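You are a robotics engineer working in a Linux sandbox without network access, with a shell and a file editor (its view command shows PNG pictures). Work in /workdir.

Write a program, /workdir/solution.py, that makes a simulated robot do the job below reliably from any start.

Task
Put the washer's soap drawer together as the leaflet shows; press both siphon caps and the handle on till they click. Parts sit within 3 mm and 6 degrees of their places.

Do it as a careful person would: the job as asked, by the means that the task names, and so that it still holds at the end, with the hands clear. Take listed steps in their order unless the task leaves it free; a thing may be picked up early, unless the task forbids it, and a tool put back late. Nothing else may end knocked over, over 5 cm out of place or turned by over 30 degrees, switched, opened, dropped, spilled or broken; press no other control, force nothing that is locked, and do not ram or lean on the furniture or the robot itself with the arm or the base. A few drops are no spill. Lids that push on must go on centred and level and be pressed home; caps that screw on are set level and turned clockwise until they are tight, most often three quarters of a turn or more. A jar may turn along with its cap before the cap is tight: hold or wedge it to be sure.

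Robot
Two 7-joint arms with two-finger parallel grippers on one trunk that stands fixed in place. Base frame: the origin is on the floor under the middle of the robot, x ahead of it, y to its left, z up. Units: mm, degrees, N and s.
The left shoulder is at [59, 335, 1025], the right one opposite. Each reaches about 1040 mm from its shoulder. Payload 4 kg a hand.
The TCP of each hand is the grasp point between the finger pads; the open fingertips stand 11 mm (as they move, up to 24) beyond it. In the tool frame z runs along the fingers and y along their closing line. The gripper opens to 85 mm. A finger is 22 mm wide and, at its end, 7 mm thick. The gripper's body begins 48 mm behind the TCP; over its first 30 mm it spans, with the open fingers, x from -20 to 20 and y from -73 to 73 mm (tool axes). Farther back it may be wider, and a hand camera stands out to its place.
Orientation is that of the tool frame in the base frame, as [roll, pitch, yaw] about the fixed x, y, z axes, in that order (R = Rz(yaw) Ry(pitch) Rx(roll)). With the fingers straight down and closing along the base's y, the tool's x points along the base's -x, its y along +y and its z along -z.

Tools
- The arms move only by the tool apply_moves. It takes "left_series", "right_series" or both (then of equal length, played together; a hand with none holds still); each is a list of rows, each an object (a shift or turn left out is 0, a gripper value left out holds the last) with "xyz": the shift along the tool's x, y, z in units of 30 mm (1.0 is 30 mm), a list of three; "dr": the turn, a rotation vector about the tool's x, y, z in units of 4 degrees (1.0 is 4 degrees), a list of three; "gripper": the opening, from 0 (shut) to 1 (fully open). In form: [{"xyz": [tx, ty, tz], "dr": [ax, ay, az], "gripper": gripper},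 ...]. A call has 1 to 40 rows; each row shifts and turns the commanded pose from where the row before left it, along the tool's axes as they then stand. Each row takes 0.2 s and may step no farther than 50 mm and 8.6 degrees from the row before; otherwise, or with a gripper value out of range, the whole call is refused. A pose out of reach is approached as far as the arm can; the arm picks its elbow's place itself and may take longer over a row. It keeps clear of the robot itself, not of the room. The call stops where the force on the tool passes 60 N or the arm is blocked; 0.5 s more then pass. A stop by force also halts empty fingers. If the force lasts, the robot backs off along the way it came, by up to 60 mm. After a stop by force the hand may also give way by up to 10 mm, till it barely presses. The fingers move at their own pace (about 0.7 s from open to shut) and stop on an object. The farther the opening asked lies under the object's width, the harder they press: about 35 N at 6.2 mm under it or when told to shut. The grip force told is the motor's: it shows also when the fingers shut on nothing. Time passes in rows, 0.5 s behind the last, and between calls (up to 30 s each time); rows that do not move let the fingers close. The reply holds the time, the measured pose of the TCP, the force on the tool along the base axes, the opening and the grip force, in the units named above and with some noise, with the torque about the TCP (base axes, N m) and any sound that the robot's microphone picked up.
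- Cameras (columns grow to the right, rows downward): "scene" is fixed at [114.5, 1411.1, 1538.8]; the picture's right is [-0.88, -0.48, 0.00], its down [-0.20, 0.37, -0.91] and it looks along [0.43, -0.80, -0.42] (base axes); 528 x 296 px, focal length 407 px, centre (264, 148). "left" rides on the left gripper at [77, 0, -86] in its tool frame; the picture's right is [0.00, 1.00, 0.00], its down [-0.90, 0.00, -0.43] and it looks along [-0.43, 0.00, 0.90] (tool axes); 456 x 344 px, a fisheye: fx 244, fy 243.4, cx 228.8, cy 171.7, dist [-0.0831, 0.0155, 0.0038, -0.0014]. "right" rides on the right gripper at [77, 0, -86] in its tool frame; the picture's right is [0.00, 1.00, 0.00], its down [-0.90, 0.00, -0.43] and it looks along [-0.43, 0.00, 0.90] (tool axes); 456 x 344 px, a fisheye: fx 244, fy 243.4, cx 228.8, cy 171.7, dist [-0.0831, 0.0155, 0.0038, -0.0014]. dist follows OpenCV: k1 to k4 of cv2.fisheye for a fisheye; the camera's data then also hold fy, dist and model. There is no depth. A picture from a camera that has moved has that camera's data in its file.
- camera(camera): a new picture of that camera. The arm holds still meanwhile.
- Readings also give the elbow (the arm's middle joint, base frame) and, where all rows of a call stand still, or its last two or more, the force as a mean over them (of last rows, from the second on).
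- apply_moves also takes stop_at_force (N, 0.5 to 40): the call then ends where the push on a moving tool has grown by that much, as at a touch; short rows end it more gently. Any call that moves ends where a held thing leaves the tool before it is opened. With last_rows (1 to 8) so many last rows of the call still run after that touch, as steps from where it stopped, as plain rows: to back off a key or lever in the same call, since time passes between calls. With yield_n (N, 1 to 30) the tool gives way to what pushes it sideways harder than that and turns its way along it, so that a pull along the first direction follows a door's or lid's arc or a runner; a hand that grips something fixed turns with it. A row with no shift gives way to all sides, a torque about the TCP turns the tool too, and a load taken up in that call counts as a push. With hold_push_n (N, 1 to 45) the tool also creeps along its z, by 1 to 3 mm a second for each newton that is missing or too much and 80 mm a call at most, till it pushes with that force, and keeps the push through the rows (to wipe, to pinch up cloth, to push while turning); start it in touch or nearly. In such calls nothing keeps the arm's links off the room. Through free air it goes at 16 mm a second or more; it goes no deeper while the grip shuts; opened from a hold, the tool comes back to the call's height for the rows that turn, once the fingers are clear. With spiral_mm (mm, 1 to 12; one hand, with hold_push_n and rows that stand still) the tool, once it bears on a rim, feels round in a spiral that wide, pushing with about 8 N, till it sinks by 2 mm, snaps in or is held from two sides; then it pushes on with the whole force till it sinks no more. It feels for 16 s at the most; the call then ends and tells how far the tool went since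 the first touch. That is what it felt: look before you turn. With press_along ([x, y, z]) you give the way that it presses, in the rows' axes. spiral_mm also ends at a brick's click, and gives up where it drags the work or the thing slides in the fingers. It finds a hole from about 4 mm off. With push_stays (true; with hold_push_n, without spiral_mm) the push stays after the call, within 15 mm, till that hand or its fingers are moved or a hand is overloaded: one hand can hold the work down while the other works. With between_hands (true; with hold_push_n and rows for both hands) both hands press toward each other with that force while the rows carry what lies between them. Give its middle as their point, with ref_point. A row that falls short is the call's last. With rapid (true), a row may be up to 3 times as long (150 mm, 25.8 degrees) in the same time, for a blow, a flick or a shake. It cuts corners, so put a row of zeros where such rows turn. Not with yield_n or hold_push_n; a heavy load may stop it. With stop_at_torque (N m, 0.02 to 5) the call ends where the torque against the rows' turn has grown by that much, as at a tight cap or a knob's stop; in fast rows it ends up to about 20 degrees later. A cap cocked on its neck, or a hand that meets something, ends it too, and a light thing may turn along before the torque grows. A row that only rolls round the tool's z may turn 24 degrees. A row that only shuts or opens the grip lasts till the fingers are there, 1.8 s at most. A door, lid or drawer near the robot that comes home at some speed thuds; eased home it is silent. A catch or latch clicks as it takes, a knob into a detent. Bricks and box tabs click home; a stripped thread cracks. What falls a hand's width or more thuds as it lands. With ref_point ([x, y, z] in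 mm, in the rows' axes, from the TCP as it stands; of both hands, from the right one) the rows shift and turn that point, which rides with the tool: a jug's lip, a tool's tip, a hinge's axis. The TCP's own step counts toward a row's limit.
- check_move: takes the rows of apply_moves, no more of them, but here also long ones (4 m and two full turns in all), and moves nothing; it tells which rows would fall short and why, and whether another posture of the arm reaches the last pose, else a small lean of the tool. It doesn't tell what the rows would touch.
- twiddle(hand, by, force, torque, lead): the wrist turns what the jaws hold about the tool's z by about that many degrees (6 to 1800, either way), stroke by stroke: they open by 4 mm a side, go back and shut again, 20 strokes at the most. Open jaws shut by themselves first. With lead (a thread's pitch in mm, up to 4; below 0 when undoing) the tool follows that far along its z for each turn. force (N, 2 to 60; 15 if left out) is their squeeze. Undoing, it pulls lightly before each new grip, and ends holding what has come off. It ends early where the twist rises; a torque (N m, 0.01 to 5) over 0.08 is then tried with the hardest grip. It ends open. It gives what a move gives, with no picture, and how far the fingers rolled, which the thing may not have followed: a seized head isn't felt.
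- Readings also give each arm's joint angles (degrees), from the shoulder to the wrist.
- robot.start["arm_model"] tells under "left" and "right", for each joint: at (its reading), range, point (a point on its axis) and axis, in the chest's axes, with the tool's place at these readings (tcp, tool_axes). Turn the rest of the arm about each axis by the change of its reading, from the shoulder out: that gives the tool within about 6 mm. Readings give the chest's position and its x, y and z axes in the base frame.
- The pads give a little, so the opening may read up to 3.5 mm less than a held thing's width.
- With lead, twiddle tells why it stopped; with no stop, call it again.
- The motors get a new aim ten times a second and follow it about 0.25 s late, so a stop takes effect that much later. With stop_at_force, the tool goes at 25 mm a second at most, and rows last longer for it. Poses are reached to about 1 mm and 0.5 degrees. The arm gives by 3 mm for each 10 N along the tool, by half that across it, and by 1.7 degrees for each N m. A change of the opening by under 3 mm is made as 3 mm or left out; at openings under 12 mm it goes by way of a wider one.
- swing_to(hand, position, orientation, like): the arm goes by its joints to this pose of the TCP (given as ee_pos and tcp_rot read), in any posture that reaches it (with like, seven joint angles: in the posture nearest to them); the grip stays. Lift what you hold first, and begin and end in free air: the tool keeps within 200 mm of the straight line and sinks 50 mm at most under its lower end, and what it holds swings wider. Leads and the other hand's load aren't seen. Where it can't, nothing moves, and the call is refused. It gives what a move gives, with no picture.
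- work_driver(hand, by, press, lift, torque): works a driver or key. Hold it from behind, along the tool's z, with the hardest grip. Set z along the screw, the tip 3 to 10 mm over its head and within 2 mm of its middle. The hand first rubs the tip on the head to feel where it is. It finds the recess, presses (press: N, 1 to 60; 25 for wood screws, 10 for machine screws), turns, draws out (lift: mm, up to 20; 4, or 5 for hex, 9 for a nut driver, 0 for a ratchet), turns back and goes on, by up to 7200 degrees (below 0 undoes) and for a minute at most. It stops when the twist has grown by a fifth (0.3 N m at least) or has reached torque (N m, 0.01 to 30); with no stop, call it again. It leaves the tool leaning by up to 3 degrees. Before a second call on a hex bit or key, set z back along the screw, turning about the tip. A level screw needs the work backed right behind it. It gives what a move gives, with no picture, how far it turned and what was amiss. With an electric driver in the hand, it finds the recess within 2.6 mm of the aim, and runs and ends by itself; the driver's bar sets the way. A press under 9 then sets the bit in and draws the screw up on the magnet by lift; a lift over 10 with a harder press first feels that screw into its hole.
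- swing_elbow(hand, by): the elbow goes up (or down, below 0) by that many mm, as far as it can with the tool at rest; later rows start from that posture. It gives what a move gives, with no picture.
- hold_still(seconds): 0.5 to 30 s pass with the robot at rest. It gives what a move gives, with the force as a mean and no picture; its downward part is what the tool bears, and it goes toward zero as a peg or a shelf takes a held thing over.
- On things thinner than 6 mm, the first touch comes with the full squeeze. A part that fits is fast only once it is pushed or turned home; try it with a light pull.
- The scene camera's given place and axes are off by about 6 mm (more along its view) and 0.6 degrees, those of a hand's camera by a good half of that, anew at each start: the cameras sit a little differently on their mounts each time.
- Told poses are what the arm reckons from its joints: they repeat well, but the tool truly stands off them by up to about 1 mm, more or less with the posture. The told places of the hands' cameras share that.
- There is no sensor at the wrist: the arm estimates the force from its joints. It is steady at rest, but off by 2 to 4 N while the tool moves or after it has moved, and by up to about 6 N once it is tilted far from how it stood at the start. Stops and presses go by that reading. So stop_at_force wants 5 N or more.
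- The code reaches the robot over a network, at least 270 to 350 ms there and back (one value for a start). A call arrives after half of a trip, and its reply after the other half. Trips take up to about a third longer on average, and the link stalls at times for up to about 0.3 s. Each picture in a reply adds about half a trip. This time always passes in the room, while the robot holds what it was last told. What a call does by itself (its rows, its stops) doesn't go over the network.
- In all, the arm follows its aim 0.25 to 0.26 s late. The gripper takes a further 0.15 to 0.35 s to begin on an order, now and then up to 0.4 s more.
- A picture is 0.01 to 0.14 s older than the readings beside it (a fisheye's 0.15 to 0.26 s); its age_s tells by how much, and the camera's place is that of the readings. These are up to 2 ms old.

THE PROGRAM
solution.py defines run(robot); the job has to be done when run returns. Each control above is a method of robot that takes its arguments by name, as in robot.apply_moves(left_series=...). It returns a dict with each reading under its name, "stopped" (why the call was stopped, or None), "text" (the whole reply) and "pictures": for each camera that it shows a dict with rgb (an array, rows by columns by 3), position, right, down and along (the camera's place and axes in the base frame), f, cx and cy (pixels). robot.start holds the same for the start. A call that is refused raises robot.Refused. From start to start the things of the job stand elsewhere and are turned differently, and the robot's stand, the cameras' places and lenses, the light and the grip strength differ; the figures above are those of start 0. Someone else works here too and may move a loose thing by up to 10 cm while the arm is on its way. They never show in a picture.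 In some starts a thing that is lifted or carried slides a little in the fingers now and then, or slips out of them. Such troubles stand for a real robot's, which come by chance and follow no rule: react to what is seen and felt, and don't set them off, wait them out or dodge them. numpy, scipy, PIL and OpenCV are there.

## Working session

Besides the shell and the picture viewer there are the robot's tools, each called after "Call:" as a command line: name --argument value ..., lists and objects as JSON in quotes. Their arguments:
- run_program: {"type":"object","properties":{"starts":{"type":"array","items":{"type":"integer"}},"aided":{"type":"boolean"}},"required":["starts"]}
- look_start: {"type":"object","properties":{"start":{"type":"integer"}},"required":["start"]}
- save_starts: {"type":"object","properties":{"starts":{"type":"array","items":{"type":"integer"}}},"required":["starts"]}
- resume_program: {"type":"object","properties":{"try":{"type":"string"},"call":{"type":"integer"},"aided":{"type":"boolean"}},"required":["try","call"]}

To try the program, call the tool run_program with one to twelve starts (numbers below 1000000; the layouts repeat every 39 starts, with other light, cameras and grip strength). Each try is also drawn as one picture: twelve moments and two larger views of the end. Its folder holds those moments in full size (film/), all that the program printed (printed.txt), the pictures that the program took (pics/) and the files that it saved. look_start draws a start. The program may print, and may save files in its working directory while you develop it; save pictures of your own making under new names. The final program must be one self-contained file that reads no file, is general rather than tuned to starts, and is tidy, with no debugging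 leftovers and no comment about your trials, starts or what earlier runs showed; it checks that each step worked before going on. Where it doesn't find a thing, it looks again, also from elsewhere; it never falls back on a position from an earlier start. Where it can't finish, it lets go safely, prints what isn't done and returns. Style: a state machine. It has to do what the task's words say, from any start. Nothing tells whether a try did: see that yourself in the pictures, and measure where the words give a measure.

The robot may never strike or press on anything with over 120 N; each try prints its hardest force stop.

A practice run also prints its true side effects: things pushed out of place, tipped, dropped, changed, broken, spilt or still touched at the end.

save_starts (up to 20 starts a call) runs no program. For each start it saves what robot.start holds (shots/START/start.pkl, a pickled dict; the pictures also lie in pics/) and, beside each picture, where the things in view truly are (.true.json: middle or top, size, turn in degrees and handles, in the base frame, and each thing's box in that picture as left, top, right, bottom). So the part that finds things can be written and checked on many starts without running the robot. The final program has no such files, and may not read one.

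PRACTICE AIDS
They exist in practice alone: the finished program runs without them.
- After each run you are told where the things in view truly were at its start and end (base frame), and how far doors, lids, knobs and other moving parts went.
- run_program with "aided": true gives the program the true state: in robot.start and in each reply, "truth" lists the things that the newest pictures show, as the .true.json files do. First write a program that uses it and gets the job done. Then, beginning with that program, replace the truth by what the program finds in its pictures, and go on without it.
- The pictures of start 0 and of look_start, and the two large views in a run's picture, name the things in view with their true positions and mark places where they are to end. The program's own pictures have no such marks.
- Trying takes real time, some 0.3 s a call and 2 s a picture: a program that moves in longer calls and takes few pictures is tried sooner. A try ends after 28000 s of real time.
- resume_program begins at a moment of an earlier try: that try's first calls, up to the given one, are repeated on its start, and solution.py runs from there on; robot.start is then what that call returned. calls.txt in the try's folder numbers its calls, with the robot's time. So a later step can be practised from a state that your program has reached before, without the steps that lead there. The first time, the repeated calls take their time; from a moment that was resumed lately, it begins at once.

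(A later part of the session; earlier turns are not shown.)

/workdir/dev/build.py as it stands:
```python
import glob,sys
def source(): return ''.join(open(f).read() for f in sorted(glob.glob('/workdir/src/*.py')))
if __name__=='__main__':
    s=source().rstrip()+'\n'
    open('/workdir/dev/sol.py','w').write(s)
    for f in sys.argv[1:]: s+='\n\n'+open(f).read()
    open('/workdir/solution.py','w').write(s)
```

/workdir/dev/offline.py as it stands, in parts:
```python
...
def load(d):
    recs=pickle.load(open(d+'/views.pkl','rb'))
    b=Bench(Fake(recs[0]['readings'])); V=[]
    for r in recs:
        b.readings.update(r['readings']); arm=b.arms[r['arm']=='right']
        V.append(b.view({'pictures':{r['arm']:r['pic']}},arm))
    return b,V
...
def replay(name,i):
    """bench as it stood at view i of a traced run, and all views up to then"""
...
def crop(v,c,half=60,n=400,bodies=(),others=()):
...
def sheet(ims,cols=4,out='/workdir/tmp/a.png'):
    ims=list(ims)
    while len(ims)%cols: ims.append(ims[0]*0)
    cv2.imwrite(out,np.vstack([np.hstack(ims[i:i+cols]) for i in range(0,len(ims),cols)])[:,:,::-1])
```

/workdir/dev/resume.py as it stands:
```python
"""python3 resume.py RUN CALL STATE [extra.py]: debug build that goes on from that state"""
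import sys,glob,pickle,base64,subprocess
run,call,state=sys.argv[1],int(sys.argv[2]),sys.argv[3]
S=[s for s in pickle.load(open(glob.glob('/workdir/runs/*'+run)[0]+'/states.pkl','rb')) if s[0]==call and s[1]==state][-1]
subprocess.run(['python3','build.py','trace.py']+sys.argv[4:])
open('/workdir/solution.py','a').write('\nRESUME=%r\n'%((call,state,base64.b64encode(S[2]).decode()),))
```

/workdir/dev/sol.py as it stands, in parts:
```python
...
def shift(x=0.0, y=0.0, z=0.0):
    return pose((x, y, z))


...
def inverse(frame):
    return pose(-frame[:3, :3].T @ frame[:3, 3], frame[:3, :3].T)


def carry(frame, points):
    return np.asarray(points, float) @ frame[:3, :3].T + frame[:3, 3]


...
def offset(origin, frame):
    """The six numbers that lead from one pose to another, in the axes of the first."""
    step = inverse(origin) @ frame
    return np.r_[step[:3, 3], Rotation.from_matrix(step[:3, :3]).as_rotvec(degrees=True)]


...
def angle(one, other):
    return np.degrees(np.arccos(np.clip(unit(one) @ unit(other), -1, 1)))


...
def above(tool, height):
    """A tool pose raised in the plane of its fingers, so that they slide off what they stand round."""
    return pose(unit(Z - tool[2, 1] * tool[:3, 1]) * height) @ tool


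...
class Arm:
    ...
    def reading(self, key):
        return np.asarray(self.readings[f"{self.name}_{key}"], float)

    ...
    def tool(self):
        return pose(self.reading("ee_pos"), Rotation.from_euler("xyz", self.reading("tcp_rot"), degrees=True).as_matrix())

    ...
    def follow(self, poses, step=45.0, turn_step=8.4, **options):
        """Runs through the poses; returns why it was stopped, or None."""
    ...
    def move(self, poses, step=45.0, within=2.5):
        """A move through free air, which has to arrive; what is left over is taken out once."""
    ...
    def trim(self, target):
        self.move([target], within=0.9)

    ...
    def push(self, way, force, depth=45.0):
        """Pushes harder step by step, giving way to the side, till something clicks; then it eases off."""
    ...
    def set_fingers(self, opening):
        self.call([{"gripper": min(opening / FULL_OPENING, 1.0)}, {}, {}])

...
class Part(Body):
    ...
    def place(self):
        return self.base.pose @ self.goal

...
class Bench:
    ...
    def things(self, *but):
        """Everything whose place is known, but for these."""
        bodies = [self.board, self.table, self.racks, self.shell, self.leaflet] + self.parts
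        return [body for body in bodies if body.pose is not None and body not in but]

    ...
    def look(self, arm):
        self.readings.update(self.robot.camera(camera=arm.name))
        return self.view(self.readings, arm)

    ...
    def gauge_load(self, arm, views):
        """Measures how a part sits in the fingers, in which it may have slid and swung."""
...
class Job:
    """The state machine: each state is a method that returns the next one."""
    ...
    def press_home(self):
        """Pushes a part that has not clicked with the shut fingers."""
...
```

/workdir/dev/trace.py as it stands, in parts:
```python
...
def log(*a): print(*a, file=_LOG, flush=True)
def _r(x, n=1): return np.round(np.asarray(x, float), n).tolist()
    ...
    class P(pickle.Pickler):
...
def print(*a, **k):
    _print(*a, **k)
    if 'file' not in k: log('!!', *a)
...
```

```bash
cd /workdir/dev; for s in 1 12 28 7 17 22 26; do echo "--- $s"; grep -A18 "== aim \[handle\]" ../runs/022_start$s/log.txt | grep -v "^==" | head -12 | sed 's/head pan, tilt: \[[^]]*\]\( | \)\?//; s/\.0\([],]\)/\1/g; s/{.stop_at_force.: \([0-9]*\)}/s\1/; s/   call//' | cut -c1-170; done; grep -h -A3 "== fit \[front" ../runs/022_start0/log.txt | cut -c1-150; python3 - <<'E'
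import pickle
r=pickle.load(open('/workdir/runs/022_start0/views.pkl','rb'))
print([t for t in r[135]['readings']['truth'] if 'handle' in t['name'] or 'panel' in t['name']])
E
```

```text
--- 1
  gauge handle 0.53 moved [-0.5, -0.5, -0.7, -0.3, 0.4, -0.5] to place [-0.4, -0.8, 18.8, 0.2, 0.5, -0.6] shell [-0.3, 1.1, 0.5, 0, 0, 0.1] [0.2, -0.7, -0.5] [100, 101]
 l 3  F [-0, -0, 0] open 14.0 33.2 [-0.1, -0.2, 12.2, 0.2, 0, -0.1] 
 l 7 s12 F [-1, 0, -0] open 14.0 32.3 [0.2, -0.3, 5.4, 0.2, 0, -0.2] 
 l 4 s14 F [-2, 3, 1] open 14.0 32.8 [1.1, -0.1, 1.5, 0.3, 0, -0.3] 
 l 3  F [-2, 6, 1] open 14.0 33.2 [0.9, -0.1, 1.3, 0.4, 0, -0.3] 
 l 3  F [-4, 10, 2] open 14.0 33.1 [0.7, -0.2, 0.5, 0.6, 0, -0.1] heard: snap
 l 3  F [-0, 1, -1] open 14.0 32.6 [0.9, -0.3, 1, 0.5, 0.1, -0.2] 
 l 3  F [0, 4, 3] open 17.6 0.1  heard: pop
  gauge handle 0.2 moved [0.4, -0.1, -0.8, 5.7, -0.9, -1.7] to place [0.2, 0.1, -0.5, 5.7, -0.9, -1.7] shell [0.1, -0.4, 0.1, 0, 0, -0] [-6.4, -36.1, 38.6] [102, 103]
!! check: the handle is not seen in its place
  spot handle False [55.7, 125.7, 47.7]  [0] [-6.4, -36.1, 38.6] [104, 105]
--
--- 12
  gauge handle 0.65 moved [-0.9, -1.6, -0.1, -3.2, -0.1, -0.7] to place [0.3, -2.6, 18.2, -2.7, -0.1, -1.1] shell [-0.4, 0.1, 0.4, 0, -0, 0.1] [0.4, 1, 1.3] [92, 93]
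 l 3  F [-1, 1, 1] open 14.1 37.7 [-0, -0.5, 12, -0.2, -0.1, -0.1] 
 l 7 s12 F [-1, 2, 2] open 14.1 38.4 [0.2, -0.6, 4.6, -0.3, -0.1, -0.1] 
 l 4 s14 F [-2, 5, 1] open 14.1 37.7 [0.7, -0.9, 1, -0.3, -0.1, -0.1] 
 l 3  F [-2, 6, 1] open 14.1 37.7 [0.9, -1, -0.4, -0.1, -0.2, -0.1] 
 l 3  F [-3, 11, 2] open 14.1 37.7 [0.9, -1, -0.5, -0.1, -0.2, -0.1] 
 l 3  F [-2, 14, 1] open 14.1 38.4 [1, -1, -0.5, -0.1, -0.4, -0.1] 
 l 3  F [-4, 19, 5] open 14.1 38.1 [1.1, -1, -0.4, 0.2, -0.4, -0] 
 l 3  F [-2, 22, 3] open 14.1 37.4 [1, -1.5, -0.5, 0.3, -0.5, -0] 
 l 3  F [-2, 25, 4] open 14.1 37.6 [1.1, -2.2, -0.8, 0.4, -0.6, -0] 
 l 3  F [-1, 25, 4] open 14.1 37.8 [1.4, -3.3, -4.7, 0.3, -0.5, 0.1] 
  gauge handle 0.37 moved [-0, -0.9, 0.8, 4.1, -0.6, -1.1] to place [0.1, -0.7, 3.4, 4, -0.7, -1] shell [0, 0.8, -0.2, 0, 0, -0] [-1.3, -2.5, 35.8] [94, 95]
--- 28
  gauge handle 0.6 moved [-0.8, -0.3, 0.3, -0.1, 0.6, 2.3] to place [-1.1, -0.1, 18.8, 0.3, 0.9, 2.2] shell [-0, -0.3, 0.6, -0, -0, -0] [-0.7, 0.1, 0.1] [82, 83]
 l 3  F [-1, -1, -4] open 14.4 28.3 [-0.1, 0.3, 12.2, -0, 0.3, -0.1] 
 l 7 s12 F [-0, 2, -3] open 14.4 28.3 [-0.1, 0.7, 6.9, 0.2, 0.2, -0] 
 l 4 s14 F [-3, 8, -1] open 14.4 28.9 [0.2, 0.6, 6.7, 0.6, 0.1, 0.1] 
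   short left [7, 0.6] goal [582, 135, 818] [0.04, 0, -1] model [557, 51, -32] q [23, 45, 5, 83, -2, 50, -19] elbow [336, 217, 1321]
 l 3 {'hold_push_n': 10, 'spiral_mm': 4, 'press_along': [-0.008790425445359223, 0.9998805321451385, -0.012714159730251695]} F [0, 0, -1] open 14.4 29.0 [0.4, 1, 1.7, 1.3,
 l 3  F [0, 4, -1] open 14.4 28.8 [0.3, 1.1, 1.1, 1.5, -0.8, 0.7] 
 l 3  F [-2, 7, -0] open 14.4 28.9 [0.5, 1.2, 1.1, 1.6, -0.9, 0.8] 
 l 3  F [-1, 11, 0] open 14.4 28.7 [0.5, 1.2, 1, 1.6, -1.1, 0.7] 
 l 3  F [-2, 14, -0] open 14.4 28.9 [0.6, 1, 0.9, 1.7, -1.1, 0.8] 
 l 3  F [-0, 18, -0] open 14.4 28.3 [0.6, 1, 1, 2, -1.3, 0.7] 
 l 3  F [-1, 20, 2] open 14.4 28.8 [0.6, 0.8, -0.4, 2.2, -1, 0.8] 
--- 7
  gauge handle 0.48 moved [1.5, -7.9, -0.7, -0.7, 0.3, 8.3] to place [0.7, -8, 18, 0, 0.1, 8.7] shell [0.7, 2.3, 0.7, -0, -0, 0.1] [1.1, -0.6, 7.2] [83, 84]
!! aim: the handle is not plain to see in the fingers
  gauge handle 0.57 moved [1.5, -2.2, -1.2, -1.3, -0.4, -1.8] to place [0.8, -1.7, 16.5, -1, -0.4, -1.7] shell [0.4, -0.1, 0.2, -0, -0, -0] [1.3, -1.1, 0.9] [85, 86]
 l 3  F [2, 2, 1] open 14.0 27.4 [-0.8, -0.5, 12, 0, -0.1, -0.2] 
 l 3  F [2, 1, 2] open 14.0 27.5 [0, 0.4, 11.9, 0, -0.1, 0.2] 
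 l 7 s12 F [2, 5, 2] open 14.0 27.7 [0.3, 0.4, 6.9, 0.3, -0.4, 0.2] 
 l 4 s14 F [1, 9, 2] open 14.0 27.9 [1.1, 0.9, 6.5, 0.7, -0.8, 0.2] 
   short left [6.8, 1.1] goal [633, 85, 817] [-0.03, 0.02, -1] model [644, 68, -29] q [25, 56, 6, 59, -4, 68, -21] elbow [379, 186, 1259]
 l 3 {'hold_push_n': 10, 'spiral_mm': 4, 'press_along': [-0.00794543654881176, 0.9993600848982526, -0.03487536021615699]} F [1, 3, -0] open 14.0 28.2 [1.1, -2.7, -0, -0.1
  gauge handle 0.64 moved [-0.7, -0.2, -0.4, -2.2, 0.2, 0.9] to place [-0, -0.1, -0.1, -1.7, 0.1, 1] shell [0.3, -0.5, 0, 0, -0, -0] [0.4, -1, -0] [87, 88]
!! The drawer is put together.
--- 17
  gauge handle 0.59 moved [-0.3, -1.7, -0, 0.2, -0.3, -2.5] to place [-1, -2.8, 18.5, 0.7, -0.2, -2.6] shell [0.2, 1.3, 0.3, -0, -0, -0.1] [-0.7, -0.1, 0.4] [117, 118]
 l 3  F [0, 0, -0] open 13.9 24.7 [-1.5, -0.6, 11.4, -0.5, 0.3, 0.1] 
 l 3  F [0, -0, 0] open 13.9 24.4 [0.5, 0.3, 12, 0.3, -0.1, -0] 
 l 7 s12 F [-0, 2, 0] open 13.9 24.2 [1.6, 0.4, 6.7, 0.5, -0.4, -0.1] 
 l 4 s14 F [-2, 8, 2] open 13.9 24.2 [2, 0.6, 6.4, 0.9, -0.5, -0] 
   short left [6.8, 1] goal [633, 86, 816] [-0.04, -0, -1] model [645, 68, 152] q [12, 60, -27, 58, 24, 70, 144] elbow [415, 264, 1241]
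 l 3 {'hold_push_n': 10, 'spiral_mm': 4, 'press_along': [0.004006820658862188, -0.9999216481776818, -0.011859295671952019]} F [-1, 0, -1] open 13.9 25.1 [2.4, -3.4, -0.5,
  gauge handle 0.72 moved [1, 0.3, -0.1, -2.1, 0.1, -0.1] to place [0.6, 0.4, 0.1, -0.9, 0.1, 0.1] shell [-0, 0.7, 0, 0, -0, -0] [0.1, -0.1, -1.5] [119, 120]
!! The drawer is put together.
--- 22
  gauge handle 0.71 moved [0.2, 5.2, 0.1, 0.7, -0.1, -0.4] to place [-0.4, 5.2, 19.1, 1.1, -0.1, -0.3] shell [0.1, 0.4, 0.1, -0, 0, 0.1] [0.5, 0.6, 0.2] [84, 85]
 r 3  F [-1, 4, 0] open 14.0 32.4 [-0.6, 0, 13.1, -0, -0.1, -0] 
 r 3  F [-1, 3, 0] open 14.0 31.9 [0.1, 0.2, 11.8, 0.1, -0.1, -0] 
 r 7 s12 F [-1, 3, 1] open 14.0 31.7 [0.8, 0.3, 4.2, 0.1, -0.1, -0] 
 r 4 s14 F [-2, 6, 1] open 14.0 32.0 [-0.2, 0.2, 1.2, 0.5, -0.2, -0] 
 r 3  F [-0, 10, -1] open 14.0 31.8 [-0.4, -0.5, 0.8, 0.7, -0.3, -0.1] 
 r 3  F [1, 13, -1] open 14.0 31.6 [-0.2, -0.3, -0.2, 0.9, -0.3, -0.1] heard: snap
 r 3  F [-0, 4, 1] open 14.0 31.5 [-0.3, 0.1, -0, 1, -0.3, -0.1] 
  gauge handle 0.72 moved [-0.4, -0.5, 1.7, -1.7, 0, -0.3] to place [-0.2, -0.4, 0.1, -0.9, 0.2, -0.2] shell [0, -0.2, -0, 0, 0, 0] [0.6, -0.3, -0.1] [86, 87]
!! The drawer is put together.
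--- 26
  gauge handle 0.49 moved [-0.1, -1.1, -0.3, -1.4, -0.2, -1.4] to place [-0.5, -1.9, 17.7, -1.4, -0.1, -1.3] shell [-0.1, 1.8, 0.7, 0, -0, 0.1] [0.5, 0.3, 1.1] [93, 94]
!! aim: the handle is not plain to see in the fingers
  gauge handle 0.52 moved [-1.1, -0.3, -0.5, -0.1, 0.3, 0.6] to place [-1.5, -0.9, 16.9, -0.1, 0.5, 0.7] shell [-0.1, 0.1, 0.3, 0, -0, -0] [-0.4, -0.5, 0.5] [95, 96]
 l 3  F [1, 1, 0] open 13.9 30.7 [-0.3, -0.6, 11.7, -0.2, -0, 0] 
 l 7 s12 F [0, 2, 0] open 13.9 30.1 [0.2, -0.7, 3.8, -0.2, 0.1, 0] 
 l 4 s14 F [0, 5, 1] open 13.9 30.8 [-0.1, -0.1, 1.1, -0, 0.1, 0] 
 l 3  F [1, 8, 2] open 13.9 30.9 [0.3, -0, -0.2, 0.1, 0.3, 0] heard: snap
 l 3  F [0, 4, 0] open 13.9 30.4 [0.4, -0.3, -0.1, 0.3, 0.4, 0.1] 
  gauge handle 0.7 moved [-0.1, -0.5, -0.1, -1.8, 0.2, -0.6] to place [0, -0.1, 0.1, -0.7, 0.3, -0.8] shell [-0, 0.1, 0, 0, 0, 0] [0, -0.6, 0.7] [97, 98]
!! The drawer is put together.
== fit [front panel] t=1489 cpu=162 views=110 call=602
   call l 3  F [2.0, -1.0, -1.0] open 8.0 35.2 [2.1, 2.8, 65.0, -0.1, 3.8, 0.1] 
   call l 29 {'stop_at_force': 12} F [3.0, 1.0, -1.0] open 8.0 35.0 [0.8, -0.6, 41.3, -0.2, -0.2, 0.0] 
   call l 17 {'stop_at_force': 14} F [2.0, -1.0, 4.0] open 8.0 35.2 [1.4, -0.2, 1.6, 0.3, -0.0, -0.0] 
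[{'name': 'front panel', 'centre': [683.0, 207.0, 790.0], 'size': [160.0, 80.0, 16.0], 'yaw': -180.0, 'tilt': 90, 'foot_top_z': [750.0, 830.0]}, {'name': 'drawer handle', 'centre': [681.0, 245.0, 796.0], 'size': [100.0, 16.0, 35.0], 'yaw': -179.0, 'tilt': 89, 'foot_top_z': [787.0, 804.0]}]
```

```bash
cd /workdir/dev; cat > x_h1.py <<'E'
def TWEAK(job):
    def tr(job,tag):
        b=job.bench
        for a in b.arms: b.look(a)
        log('TRUTH',tag,[(t['name'],t['centre'],t['yaw'],t['tilt'],t['foot_top_z']) for t in b.readings['truth'] if 'handle' in t['name'] or 'panel' in t['name']])
    def fit(job):
        b=job.bench; part,arm=job.part,job.arm
        at=lambda z: part.place@shift(z=z)@arm.hold
        arm.trim(at(12)); arm.follow([at(4.5)],step=1.5,stop_at_force=12)
        arm.follow([at(2.3)],step=1.5)
        tr(job,'in')
        arm.load=None
        arm.set_fingers(17.2)
        tr(job,'open')
        arm.move([above(arm.aim,12)],step=3)
        tr(job,'lifted')
        arm.move([above(arm.aim,40)],step=12)
        tr(job,'lifted')
        b.robot.hold_still(seconds=20)
        tr(job,'waited')
        part.pose=part.place@shift(z=2)
        job.press_home()
        tr(job,'pressed')
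    Job.fit=fit
E
python3 resume.py 022_start0 714 fit x_h1.py
```

```text
(no output)
```

Call:
resume_program --try "022_start0" --call 714 --aided true

```text
start 0: the program ran to its end; ended at 1870 s after 40 calls; force stops 0; side effects: none; picture: runs/024_start0/film.png
truly, at the start (base frame, mm): long divider middle [528.0, 80.0, 785.0], turned -90.0 degrees; short divider middle [713.0, -110.0, 784.0], turned -90.0 degrees; gel flap middle [713.0, -190.0, 784.0], turned -90.0 degrees; sieve middle [613.0, -110.0, 784.0], turned -90.0 degrees; short divider middle [613.0, -190.0, 784.0], turned -90.0 degrees; softener cover middle [526.0, 282.0, 763.0], turned -107.0 degrees; front panel middle [678.0, 400.0, 790.0], turned 180.0 degrees; siphon cap middle [507.0, -72.0, 761.0], turned 44.0 degrees; siphon cap middle [785.0, -229.0, 756.0], turned -40.0 degrees; drawer handle middle [720.0, 464.0, 751.0], turned 160.0 degrees; soap drawer job board middle [628.0, 100.0, 752.0], turned -90.0 degrees; soap drawer shell middle [683.0, 84.0, 778.0], turned -90.0 degrees
truly, at the end (base frame, mm): long divider middle [683.0, 79.0, 789.0], turned -90.0 degrees; short divider middle [649.0, 99.0, 788.0], turned -90.0 degrees; gel flap middle [717.0, 119.0, 788.0], turned -89.0 degrees; sieve middle [717.0, -6.0, 788.0], turned -90.0 degrees; short divider middle [650.0, 29.0, 788.0], turned 90.0 degrees; softener cover middle [648.0, 149.0, 813.0], turned -90.0 degrees; front panel middle [683.0, 207.0, 790.0], turned -180.0 degrees; siphon cap middle [649.0, 64.0, 775.0], turned 140.0 degrees; siphon cap middle [649.0, 129.0, 775.0], turned 12.0 degrees; drawer handle middle [682.0, 233.0, 758.0], turned 180.0 degrees; soap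 drawer shell middle [683.0, 83.0, 778.0], turned -90.0 degrees; soap drawer job board middle [628.0, 100.0, 752.0], turned -90.0 degrees; soap drawer leaflet middle [883.0, 107.0, 873.0], turned -90.0 degrees; yellow thread cone middle [678.0, 310.0, 514.0], turned -90.0 degrees
Not done: handle
```

```bash
cd /workdir; cat runs/024_start0/log.txt | sed 's/head pan, tilt: \[[^]]*\]\( | \)\?//; s/\.0\([],]\)/\1/g; s/{.stop_at_force.: \([0-9]*\)}/s\1/; s/   call//' | cut -c1-200
```

```text
 l 3  F [1, 1, 0] open 14.1 35.2 [0.2, 1.9, 12.3, 0.2, -0.1, 0.4] 
 l 3  F [1, -0, -1] open 14.1 35.3 [0.1, -0.3, 12.2, 0, -0.1, -0.3] 
 l 7 s12 F [1, -0, 0] open 14.1 35.4 [-0.1, 0, 4.5, 0, -0.1, -0.2] 
TRUTH in [('front panel', [683, 207, 790], -180, 90, [750, 830]), ('drawer handle', [683, 228, 795], -179, 89, [786, 804])]
TRUTH open [('front panel', [683, 207, 790], -180, 90, [750, 830]), ('drawer handle', [683, 230, 794], -179, 94, [784, 803])]
TRUTH lifted [('front panel', [683, 207, 790], -180, 90, [750, 830]), ('drawer handle', [682, 233, 758], 180, 90, [750, 766])]
TRUTH lifted [('front panel', [683, 207, 790], -180, 90, [750, 830]), ('drawer handle', [682, 233, 758], 180, 90, [750, 766])]
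TRUTH waited [('front panel', [683, 207, 790], -180, 90, [750, 830]), ('drawer handle', [682, 233, 758], 180, 90, [750, 766])]
== press_home [handle] t=1809 cpu=1 views=10 call=732
 l 3  F [0, 1, 1] open 0.0 27.8  
TRUTH pressed [('front panel', [683, 207, 790], -180, 90, [750, 830]), ('drawer handle', [682, 233, 758], 180, 90, [750, 766])]
!! Not done: handle
```

```bash
cd /workdir/dev; cat > x_h1.py <<'E'
def TWEAK(job):
    def tr(job,tag):
        b=job.bench
        for a in b.arms: b.look(a)
        log('TRUTH',tag,[(t['name'],t['centre'],t['yaw'],t['tilt'],t['foot_top_z']) for t in b.readings['truth'] if 'handle' in t['name'] or 'panel' in t['name']], _r(offset(job.part.place@job.arm.hold,job.arm.tool)))
    def fit(job):
        b=job.bench; part,arm=job.part,job.arm
        log('HOLD',_r(arm.hold,2), 'tool in panel', _r(inverse(part.base.pose)@part.place@arm.hold,3))
        at=lambda z: part.place@shift(z=z)@arm.hold
        arm.trim(at(12)); arm.follow([at(4.5)],step=1.5,stop_at_force=12)
        arm.follow([at(-0.5)],step=1.5)
        arm.push(-part.place[:3,2],18,5)
        tr(job,'in')
        for w in (8,11,14.3):
            arm.set_fingers(w); log('W',w,arm.opening,arm.reading('grasp_force'),arm.reading('force'))
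        arm.load=None
        tr(job,'open')
        arm.follow([above(arm.aim,12)],step=3); log('F',arm.reading('force'))
        tr(job,'lifted')
        arm.move([above(arm.aim,40)],step=12)
        tr(job,'lifted')
    Job.fit=fit
E
python3 resume.py 022_start0 714 fit x_h1.py; cat > ../dev/sl <<'E'
#!/bin/bash
cat $(ls -dt /workdir/runs/* | head -1)/log.txt | sed 's/head pan, tilt: \[[^]]*\]\( | \)\?//; s/\.0\([],]\)/\1/g; s/{.stop_at_force.: \([0-9]*\)}/s\1/; s/   call//; s/the force on the tool changed by as much as was asked.*/FORCE/' | cut -c1-${1:-200}
E
chmod +x sl
```

```text
(no output)
```

Call:
resume_program --try "022_start0" --call 714 --aided false

```text
start 0: the program crashed; ended at 1806 s after 9 calls; force stops 0; side effects: soapdrawer handle is still touched; soapdrawer panel is still touched; picture: runs/025_start0/film.png
truly, at the start (base frame, mm): long divider middle [528.0, 80.0, 785.0], turned -90.0 degrees; short divider middle [713.0, -110.0, 784.0], turned -90.0 degrees; gel flap middle [713.0, -190.0, 784.0], turned -90.0 degrees; sieve middle [613.0, -110.0, 784.0], turned -90.0 degrees; short divider middle [613.0, -190.0, 784.0], turned -90.0 degrees; softener cover middle [526.0, 282.0, 763.0], turned -107.0 degrees; front panel middle [678.0, 400.0, 790.0], turned 180.0 degrees; siphon cap middle [507.0, -72.0, 761.0], turned 44.0 degrees; siphon cap middle [785.0, -229.0, 756.0], turned -40.0 degrees; drawer handle middle [720.0, 464.0, 751.0], turned 160.0 degrees; soap drawer job board middle [628.0, 100.0, 752.0], turned -90.0 degrees; soap drawer shell middle [683.0, 84.0, 778.0], turned -90.0 degrees
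truly, at the end (base frame, mm): long divider middle [683.0, 79.0, 789.0], turned -90.0 degrees; short divider middle [649.0, 99.0, 788.0], turned -90.0 degrees; gel flap middle [717.0, 119.0, 788.0], turned -89.0 degrees; sieve middle [717.0, -6.0, 788.0], turned -90.0 degrees; short divider middle [650.0, 29.0, 788.0], turned 90.0 degrees; softener cover middle [648.0, 149.0, 813.0], turned -90.0 degrees; front panel middle [683.0, 207.0, 790.0], turned -180.0 degrees; siphon cap middle [649.0, 64.0, 775.0], turned 140.0 degrees; drawer handle middle [683.0, 226.0, 796.0], turned -180.0 degrees; soap drawer job board middle [628.0, 100.0, 752.0], turned -90.0 degrees; soap drawer shell middle [683.0, 83.0, 778.0], turned -90.0 degrees; soap drawer leaflet middle [883.0, 107.0, 873.0], turned -90.0 degrees; yellow thread cone middle [678.0, 310.0, 514.0], turned -90.0 degrees; thread stand job board middle [768.0, 100.0, 467.0], turned -90.0 degrees
Traceback (most recent call last):
  File "solution.py", line 2119, in run
    job.find_board = getattr(job, RESUME[1]); job.run()
                                              ~~~~~~~^^
  File "solution.py", line 1747, in run
    state = state()
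  File "solution.py", line 2138, in fit
    tr(job,'in')
    ~~^^^^^^^^^^
  File "solution.py", line 2130, in tr
    log('TRUTH',tag,[(t['name'],t['centre'],t['yaw'],t['tilt'],t['foot_top_z']) for t in b.readings['truth'] if 'handle' in t['name'] or 'panel' in t['name']], _r(offset(job.part.place@job.arm.hold,job.arm.tool)))
                                                                                         ~~~~~~~~~~^^^^^^^^^
KeyError: 'truth'
```

```bash
cd /workdir/dev; ./sl 300
```

```text
HOLD [[1, 0, 0.01, 0.92], [-0.01, 0.03, 1, -22.31], [0, -1, 0.03, 27.82], [0, 0, 0, 1]] tool in panel [[1, 0.004, 0.012, 0.916], [0.004, -1, 0.026, 24.824], [0.012, -0.026, -1, 67.315], [0, 0, 0, 1]]
 l 3  F [1, 1, 0] open 14.1 34.9 [0.1, 1.6, 12.4, 0.2, -0.1, 0.4] 
 l 3  F [1, -0, -1] open 14.1 35.1 [0, -0.3, 12.4, 0, -0.1, -0.3] 
 l 7 s12 F [1, 1, 0] open 14.1 34.5 [-0.2, 0.1, 4.5, 0, -0.1, -0.2] 
 l 3  F [1, 6, 1] open 14.1 35.2 [0, -0.2, 1, 0.2, -0.2, -0.2] 
 l 3  F [0, 9, 2] open 14.1 35.5 [0.3, -0.4, -0, -0.1, 0, -0.1] heard: snap
 l 3  F [2, 2, 1] open 14.1 34.7 [0.3, -0.5, 0.1, -0.2, 0, -0.1] 
Traceback (most recent call last):
  File "solution.py", line 2119, in run
    job.find_board = getattr(job, RESUME[1]); job.run()
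                                              ~~~~~~~^^
  File "solution.py", line 1747, in run
    state = state()
  File "solution.py", line 2138, in fit
    tr(job,'in')
    ~~^^^^^^^^^^
  File "solution.py", line 2130, in tr
    log('TRUTH',tag,[(t['name'],t['centre'],t['yaw'],t['tilt'],t['foot_top_z']) for t in b.readings['truth'] if 'handle' in t['name'] or 'panel' in t['name']], _r(offset(job.part.place@job.arm.hold,job.arm.tool)))
                                                                                         ~~~~~~~~~~^^^^^^^^^
KeyError: 'truth'
```

```bash
cd /workdir/dev; sed -i 's|        log(.HOLD.,_r(arm.hold,2).*|        arm.hold=turn(X,3.0,about=28*Z)@arm.hold; log("tool in panel", _r(inverse(part.base.pose)@part.place@arm.hold,3))|; s/for w in (8,11,14.3)/for w in (17.3,)/' x_h1.py; python3 resume.py 022_start0 714 fit x_h1.py
```

```text
(no output)
```

Call:
resume_program --try "022_start0" --call 714 --aided true

```text
start 0: the program ran to its end; ended at 1822 s after 23 calls; force stops 0; side effects: none; picture: runs/026_start0/film.png
truly, at the start (base frame, mm): long divider middle [528.0, 80.0, 785.0], turned -90.0 degrees; short divider middle [713.0, -110.0, 784.0], turned -90.0 degrees; gel flap middle [713.0, -190.0, 784.0], turned -90.0 degrees; sieve middle [613.0, -110.0, 784.0], turned -90.0 degrees; short divider middle [613.0, -190.0, 784.0], turned -90.0 degrees; softener cover middle [526.0, 282.0, 763.0], turned -107.0 degrees; front panel middle [678.0, 400.0, 790.0], turned 180.0 degrees; siphon cap middle [507.0, -72.0, 761.0], turned 44.0 degrees; siphon cap middle [785.0, -229.0, 756.0], turned -40.0 degrees; drawer handle middle [720.0, 464.0, 751.0], turned 160.0 degrees; soap drawer job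 board middle [628.0, 100.0, 752.0], turned -90.0 degrees; soap drawer shell middle [683.0, 84.0, 778.0], turned -90.0 degrees
truly, at the end (base frame, mm): long divider middle [684.0, 63.0, 789.0], turned -90.0 degrees; short divider middle [650.0, 82.0, 788.0], turned -90.0 degrees; gel flap middle [718.0, 103.0, 788.0], turned -90.0 degrees; sieve middle [717.0, -22.0, 788.0], turned -90.0 degrees; short divider middle [650.0, 13.0, 788.0], turned 90.0 degrees; softener cover middle [650.0, 133.0, 813.0], turned -90.0 degrees; front panel middle [685.0, 190.0, 790.0], turned 180.0 degrees; siphon cap middle [650.0, 47.0, 775.0], turned 140.0 degrees; siphon cap middle [650.0, 112.0, 775.0], turned 12.0 degrees; drawer handle middle [687.0, 219.0, 758.0], turned 176.0 degrees; soap drawer job board middle [628.0, 83.0, 752.0], turned -90.0 degrees; soap drawer shell middle [684.0, 66.0, 778.0], turned -90.0 degrees; soap drawer leaflet middle [883.0, 107.0, 873.0], turned -90.0 degrees; yellow thread cone middle [678.0, 310.0, 514.0], turned -90.0 degrees; thread stand job board middle [768.0, 100.0, 467.0], turned -90.0 degrees
Not done: handle
```

```bash
cd /workdir/dev; ./sl 300
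```

```text
tool in panel [[1, 0.004, 0.012, 0.916], [0.003, -0.997, 0.079, 23.657], [0.012, -0.079, -0.997, 67.275], [0, 0, 0, 1]]
 l 3  F [1, 2, 0] open 14.1 34.9 [0, 1.3, 12.5, 0.3, -0.3, 0.2] 
 l 3  F [2, 1, -0] open 14.1 35.1 [-0.1, 0.2, 12.5, -0.2, 0.2, -0] 
 l 7 s12 F [0, 4, 2] open 14.1 35.0 [0.6, 0.5, 6.7, 0, 0.2, -0.1] 
   short left [6.9, 0.5] goal [683, 235, 818] [0.01, 0.08, -1] model [642, 66, -20] q [14, 56, 8, 60, -2, 65, -9] elbow [399, 251, 1261]
 l 3  F [0, 11, 2] open 14.1 34.8 [0.7, 0.5, 6.5, 0.7, 0.2, -0.1] 
 l 3  F [-1, 14, 3] open 14.1 35.0 [0.8, 0.3, 6.3, 0.9, 0.1, -0.1] 
 l 3  F [-0, 17, 3] open 14.1 35.0 [1, 0.3, 6.2, 1.2, 0.1, -0.1] 
 l 3  F [-0, 20, 3] open 14.1 34.5 [1.6, 0.2, 5.9, 1.5, 0.1, -0.1] 
 l 3  F [0, 22, 3] open 14.1 34.5 [2.1, -0, 5.7, 1.7, 0.2, -0] 
 l 3  F [-0, 23, 4] open 14.5 35.1 [2.4, -0.3, 3, 1.7, 0.1, 0.1] 
 l 3  F [1, 12, 1] open 14.5 34.6 [2.5, -0.8, -11, 0.8, 0.4, -0] 
TRUTH in [('front panel', [685, 190, 790], 180, 90, [750, 830]), ('drawer handle', [686, 215, 795], 179, 84, [785, 806])] [2.6, 11, -1.9, 0.8, -0.1, 0.7]
 l 3  F [0, 2, 0] open 16.8 0.1 [2.3, -0.7, -10.7, 0.8, 0.7, 0.2] 
W 17.3 16.8 0.1 [0.5 1.6 0.3]
TRUTH open [('front panel', [685, 190, 790], 180, 90, [750, 830]), ('drawer handle', [687, 219, 758], 176, 90, [750, 766])] [2.6, 10.9, -1.9, 0.8, -0.1, 0.7]
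F [ 0.8  1.  -0.5]
TRUTH lifted [('front panel', [685, 190, 790], 180, 90, [750, 830]), ('drawer handle', [687, 219, 758], 176, 90, [750, 766])] [2.9, 11.2, -14.4, 0.8, 0, 0.7]
TRUTH lifted [('front panel', [685, 190, 790], 180, 90, [750, 830]), ('drawer handle', [687, 219, 758], 176, 90, [750, 766])] [2.8, 11.6, -54.2, 0.8, 0, 0.7]
!! Not done: handle
```

```bash
cd /workdir/dev; sed -i 's|turn(X,3.0,about|turn(X,-3.0,about|' x_h1.py; python3 resume.py 022_start0 714 fit x_h1.py
```

```text
(no output)
```

Call:
resume_program --try "022_start0" --call 714 --aided true

```text
start 0: the program ran to its end; ended at 1813 s after 17 calls; force stops 0; side effects: none; picture: runs/027_start0/film.png
truly, at the start (base frame, mm): long divider middle [528.0, 80.0, 785.0], turned -90.0 degrees; short divider middle [713.0, -110.0, 784.0], turned -90.0 degrees; gel flap middle [713.0, -190.0, 784.0], turned -90.0 degrees; sieve middle [613.0, -110.0, 784.0], turned -90.0 degrees; short divider middle [613.0, -190.0, 784.0], turned -90.0 degrees; softener cover middle [526.0, 282.0, 763.0], turned -107.0 degrees; front panel middle [678.0, 400.0, 790.0], turned 180.0 degrees; siphon cap middle [507.0, -72.0, 761.0], turned 44.0 degrees; siphon cap middle [785.0, -229.0, 756.0], turned -40.0 degrees; drawer handle middle [720.0, 464.0, 751.0], turned 160.0 degrees; soap drawer job board middle [628.0, 100.0, 752.0], turned -90.0 degrees; soap drawer shell middle [683.0, 84.0, 778.0], turned -90.0 degrees
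truly, at the end (base frame, mm): long divider middle [683.0, 79.0, 789.0], turned -90.0 degrees; short divider middle [649.0, 99.0, 788.0], turned -90.0 degrees; gel flap middle [717.0, 119.0, 788.0], turned -89.0 degrees; sieve middle [717.0, -6.0, 788.0], turned -90.0 degrees; short divider middle [650.0, 29.0, 788.0], turned 90.0 degrees; softener cover middle [648.0, 149.0, 813.0], turned -90.0 degrees; front panel middle [683.0, 208.0, 790.0], turned -180.0 degrees; siphon cap middle [649.0, 64.0, 775.0], turned 140.0 degrees; siphon cap middle [649.0, 129.0, 775.0], turned 12.0 degrees; drawer handle middle [682.0, 227.0, 795.0], turned -180.0 degrees; soap drawer job board middle [628.0, 100.0, 752.0], turned -90.0 degrees; soap drawer shell middle [683.0, 83.0, 778.0], turned -90.0 degrees; soap drawer leaflet middle [883.0, 107.0, 873.0], turned -90.0 degrees; yellow thread cone middle [678.0, 310.0, 514.0], turned -90.0 degrees; thread stand job board middle [768.0, 100.0, 467.0], turned -90.0 degrees
Not done: handle
```

```bash
cd /workdir/dev; ./sl 300
```

```text
tool in panel [[1, 0.004, 0.012, 0.916], [0.004, -1, -0.026, 25.992], [0.012, 0.026, -1, 67.293], [0, 0, 0, 1]]
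 l 3  F [1, 1, 0] open 14.1 34.9 [-0.3, 0.8, 12.5, 0.4, -0, 0] 
 l 7 s12 F [1, 0, -1] open 14.1 35.1 [-0.2, 1.7, 4.7, 0.3, -0, 0] 
 l 3  F [2, 5, -1] open 14.1 34.9 [-0.2, 1.7, 0.8, 0.6, -0.1, 0.2] 
 l 3  F [1, 7, 0] open 14.1 34.3 [-0.1, 1.2, -0.1, 0.9, -0, 0.3] heard: snap
 l 3  F [1, -0, 2] open 14.1 35.5 [-0.1, 1.1, 0.2, 0.7, 0.1, 0.3] 
TRUTH in [('front panel', [683, 208, 790], -180, 91, [750, 830]), ('drawer handle', [683, 226, 795], -180, 91, [786, 803])] [0.1, 0, 0.7, 0.7, -0.3, 0.1]
 l 3  F [2, 2, 1] open 16.4 0.1 [0, 1.6, 1.1, 1, 0.1, 0.5] 
W 17.3 16.4 0.1 [2.4 2.5 0.9]
TRUTH open [('front panel', [683, 207, 790], -180, 89, [750, 830]), ('drawer handle', [683, 226, 795], -180, 89, [787, 804])] [0.3, -0.7, 1.1, 1, -0.5, 0.1]
F [1.  1.1 0.3]
TRUTH lifted [('front panel', [683, 207, 790], -180, 90, [750, 830]), ('drawer handle', [683, 226, 795], -180, 90, [787, 803])] [0.2, 0.2, -10, 1.1, -0.5, 0.1]
TRUTH lifted [('front panel', [683, 208, 790], -180, 91, [750, 830]), ('drawer handle', [682, 227, 795], -180, 91, [786, 803])] [0.2, 0.7, -50.3, 1.1, -0.6, 0.1]
!! Not done: handle
```

```bash
cd /workdir/dev; export OMP_NUM_THREADS=1 OPENBLAS_NUM_THREADS=1; cat > /tmp/v.py <<'E'
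import sys; sys.path.insert(0,'/workdir/dev')
from offline import *
ims=[]
for s,i in ((2,94),(7,86),(17,118),(28,83)):
    b,V=replay(f'022_start{s}',i); h=b.parts[-1]; arm=[a for a in b.arms if a.load][0]
    h.pose=arm.tool@inverse(arm.hold); p0=h.pose
    b.gauge_load(arm,V[-2:])
    T=[t for t in b.readings['truth'] if 'handle' in t['name']][0]
    print(s,np.round(offset(p0,h.pose),1),np.round(offset(h.place,h.pose),1),T, np.round(h.middle,1), np.round(carry(h.pose,h.shape.hull)[:,2].min(),1),np.round(carry(h.pose,h.shape.hull)[:,2].max(),1))
    ims+=[crop(v,h.middle,65,390,[h],b.things(h)) for v in V[-2:]]
sheet(ims,4)
E
python3 /tmp/v.py
```

```text
2 [-0.8  0.6 -0.3  0.2  1.   2.2] [-1.7  0.5 18.5  1.6  0.8  2.5] {'name': 'drawer handle', 'centre': [683.0, 96.0, 795.0], 'size': [100.0, 16.0, 35.0], 'yaw': -180.0, 'tilt': 87, 'foot_top_z': [783.0, 806.0]} [683.1  94.9 796. ] 786.3 806.2
7 [ 1.5 -2.2 -1.2 -1.3 -0.4 -1.8] [ 0.8 -1.7 16.5 -1.  -0.4 -1.7] {'name': 'drawer handle', 'centre': [633.0, 92.0, 796.0], 'size': [100.0, 16.0, 35.0], 'yaw': -180.0, 'tilt': 90, 'foot_top_z': [788.0, 804.0]} [634.3  90.9 796.9] 787.0 806.3
17 [-0.3 -1.7 -0.   0.2 -0.3 -2.5] [-1.  -2.8 18.5  0.7 -0.2 -2.6] {'name': 'drawer handle', 'centre': [631.0, 94.0, 797.0], 'size': [100.0, 16.0, 35.0], 'yaw': 0.0, 'tilt': 88, 'foot_top_z': [788.0, 806.0]} [630.3  93.9 797.4] 787.3 807.8
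28 [-0.8 -0.3  0.3 -0.1  0.6  2.3] [-1.1 -0.1 18.8  0.3  0.9  2.2] {'name': 'drawer handle', 'centre': [582.0, 144.0, 795.0], 'size': [100.0, 16.0, 35.0], 'yaw': -180.0, 'tilt': 94, 'foot_top_z': [786.0, 805.0]} [581.3 144.1 795.1] 785.3 804.9
```

View /workdir/tmp/a.png

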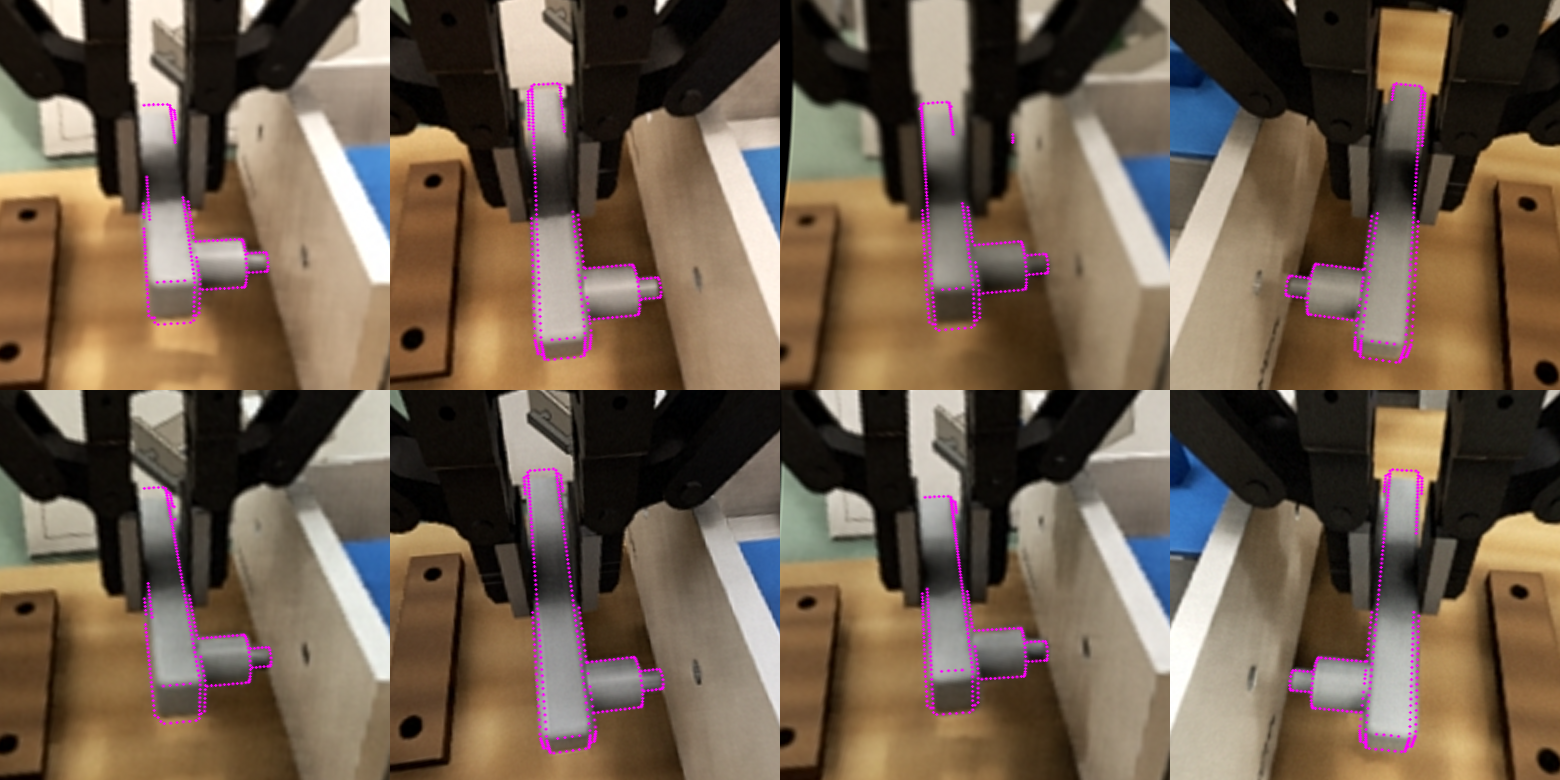

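```bash
cd /workdir/dev; export OMP_NUM_THREADS=1 OPENBLAS_NUM_THREADS=1; cat > /tmp/v.py <<'E'
import sys; sys.path.insert(0,'/workdir/dev')
from offline import *
for s,i in ((0,135),(1,101),(2,94),(3,96),(7,86),(12,93),(13,145),(17,118),(22,85),(26,96),(28,83)):
    b,V=replay(f'022_start{s}',i); h=b.parts[-1]; P=b.parts[-2]; arm=[a for a in b.arms if a.load][0]
    h.pose=arm.tool@inverse(arm.hold); p0=h.pose
    T={t['name']:np.array(t['centre']) for t in b.readings['truth']}
    def err(): return [np.round(x.middle-T[n],1) if n in T else None for x,n in ((b.shell,'soap drawer shell'),(P,'front panel'),(h,'drawer handle'))]
    e0=err(); b.gauge_load(arm,V[-2:])
    o=V[-2].eye-h.middle
    print(s,*e0,'->',*err(), 'az/el/d',np.round([np.degrees(np.arctan2(o[1],o[0])),90-angle(o,Z),np.linalg.norm(o)]), np.round(offset(P.place,P.pose),1))
E
python3 /tmp/v.py
```

```text
0 [0.1 0.5 0.3] [-0.7  1.6  0.4] [ 0.9  0.6 -1.4] -> [0.  2.6 0.6] [-0.5  0.8  0.4] [-0.3  0.1 -0.4] az/el/d [174.  37. 209.] [ 0.1 -2.1  0.1  0.2  0.3  0. ]
1 [-0.8 -0.1 -1. ] [-0.5 -0.2 -0.2] [ 0.6 -0.  -0.9] -> [-1.1  1.  -0.5] [-0.7 -1.1 -0.3] [ 0.2 -0.7 -0.5] az/el/d [175.  37. 213.] [-0.2 -2.5  0.7  0.1  0.1  0.1]
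2 [ 0.1 -0.   0.5] [-0.3  0.7  1.4] [ 0.7 -0.8  1.5] -> [-0.1  1.9  0.5] [-0.4 -0.2  1.1] [ 0.1 -1.1  1. ] az/el/d [174.  38. 217.] [ 0.5 -2.6  1.1  0.  -0.2  0. ]
3 [0.2 0.1 0.1] [-0.8  0.3  1.1] [-0.9 -0.2  1. ] -> [-0.   0.   0.5] [-0.5  0.5  0.6] [-0.5 -0.4  0.1] az/el/d [173.  37. 207.] [-0.1 -0.   0.6  0.1  0.  -0.3]
7 [0.2 1.8 0.2] [ 0.4 -1.1  0.2] [-0.1  0.1 -0.9] -> [0.6 1.7 0.4] [ 0.7 -1.1  0.7] [ 1.3 -1.1  0.9] az/el/d [175.  36. 209.] [ 0.6 -3.4  0.8 -0.1 -0.1 -0. ]
12 [0.6 0.9 0.2] [0.8 1.3 0.9] [1.4 1.1 0.7] -> [0.2 1.  0.6] [0.3 1.3 0.6] [0.4 1.  1.3] az/el/d [177.  36. 205.] [ 0.3 -0.1  0.3  0.2 -0.1  0.2]
13 [ 0.2 -0.3 -0.3] [0.2 0.6 0.1] [ 0.1 -0.6  0.4] -> [0.1 0.4 0.4] [0.1 0.2 0.2] [-0.  -0.4 -0.1] az/el/d [169.  40. 215.] [ 0.2 -0.6  0.3  0.1 -0.1 -0. ]
17 [-0.6  0.3 -1.2] [-0.4  0.8 -0.2] [-0.4 -0.  -1.3] -> [-0.5  1.6 -0.9] [-0.4 -0.1 -0.5] [-0.7 -0.1  0.4] az/el/d [173.  38. 214.] [-0.2 -2.2  0.6  0.   0.1 -0. ]
22 [ 0.2 -0.5 -0.3] [-0.2 -0.1  0.1] [0.3 0.5 5.1] -> [ 0.3 -0.2 -0.2] [-0.2 -0.1 -0. ] [0.5 0.6 0.2] az/el/d [ 85.  38. 199.] [ 0.6 -0.3  0.5  0.2 -0.1 -0.1]
26 [0.5 2.1 0.4] [0.2 0.1 0.7] [0.6 0.  0.3] -> [0.4 2.2 0.7] [0.1 0.1 0.7] [-0.4 -0.5  0.5] az/el/d [175.  37. 208.] [-0.  -2.5  0.2  0.1 -0.   0.1]
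28 [-0.2 -0.1 -0.6] [-0.9  0.1 -0. ] [-0.1 -0.2 -0.2] -> [-0.2 -0.4 -0.1] [-0.7 -0.2 -0.1] [-0.7  0.1  0.1] az/el/d [174.  37. 211.] [ 0.1 -0.2  0.4  0.2 -0.   0. ]
```

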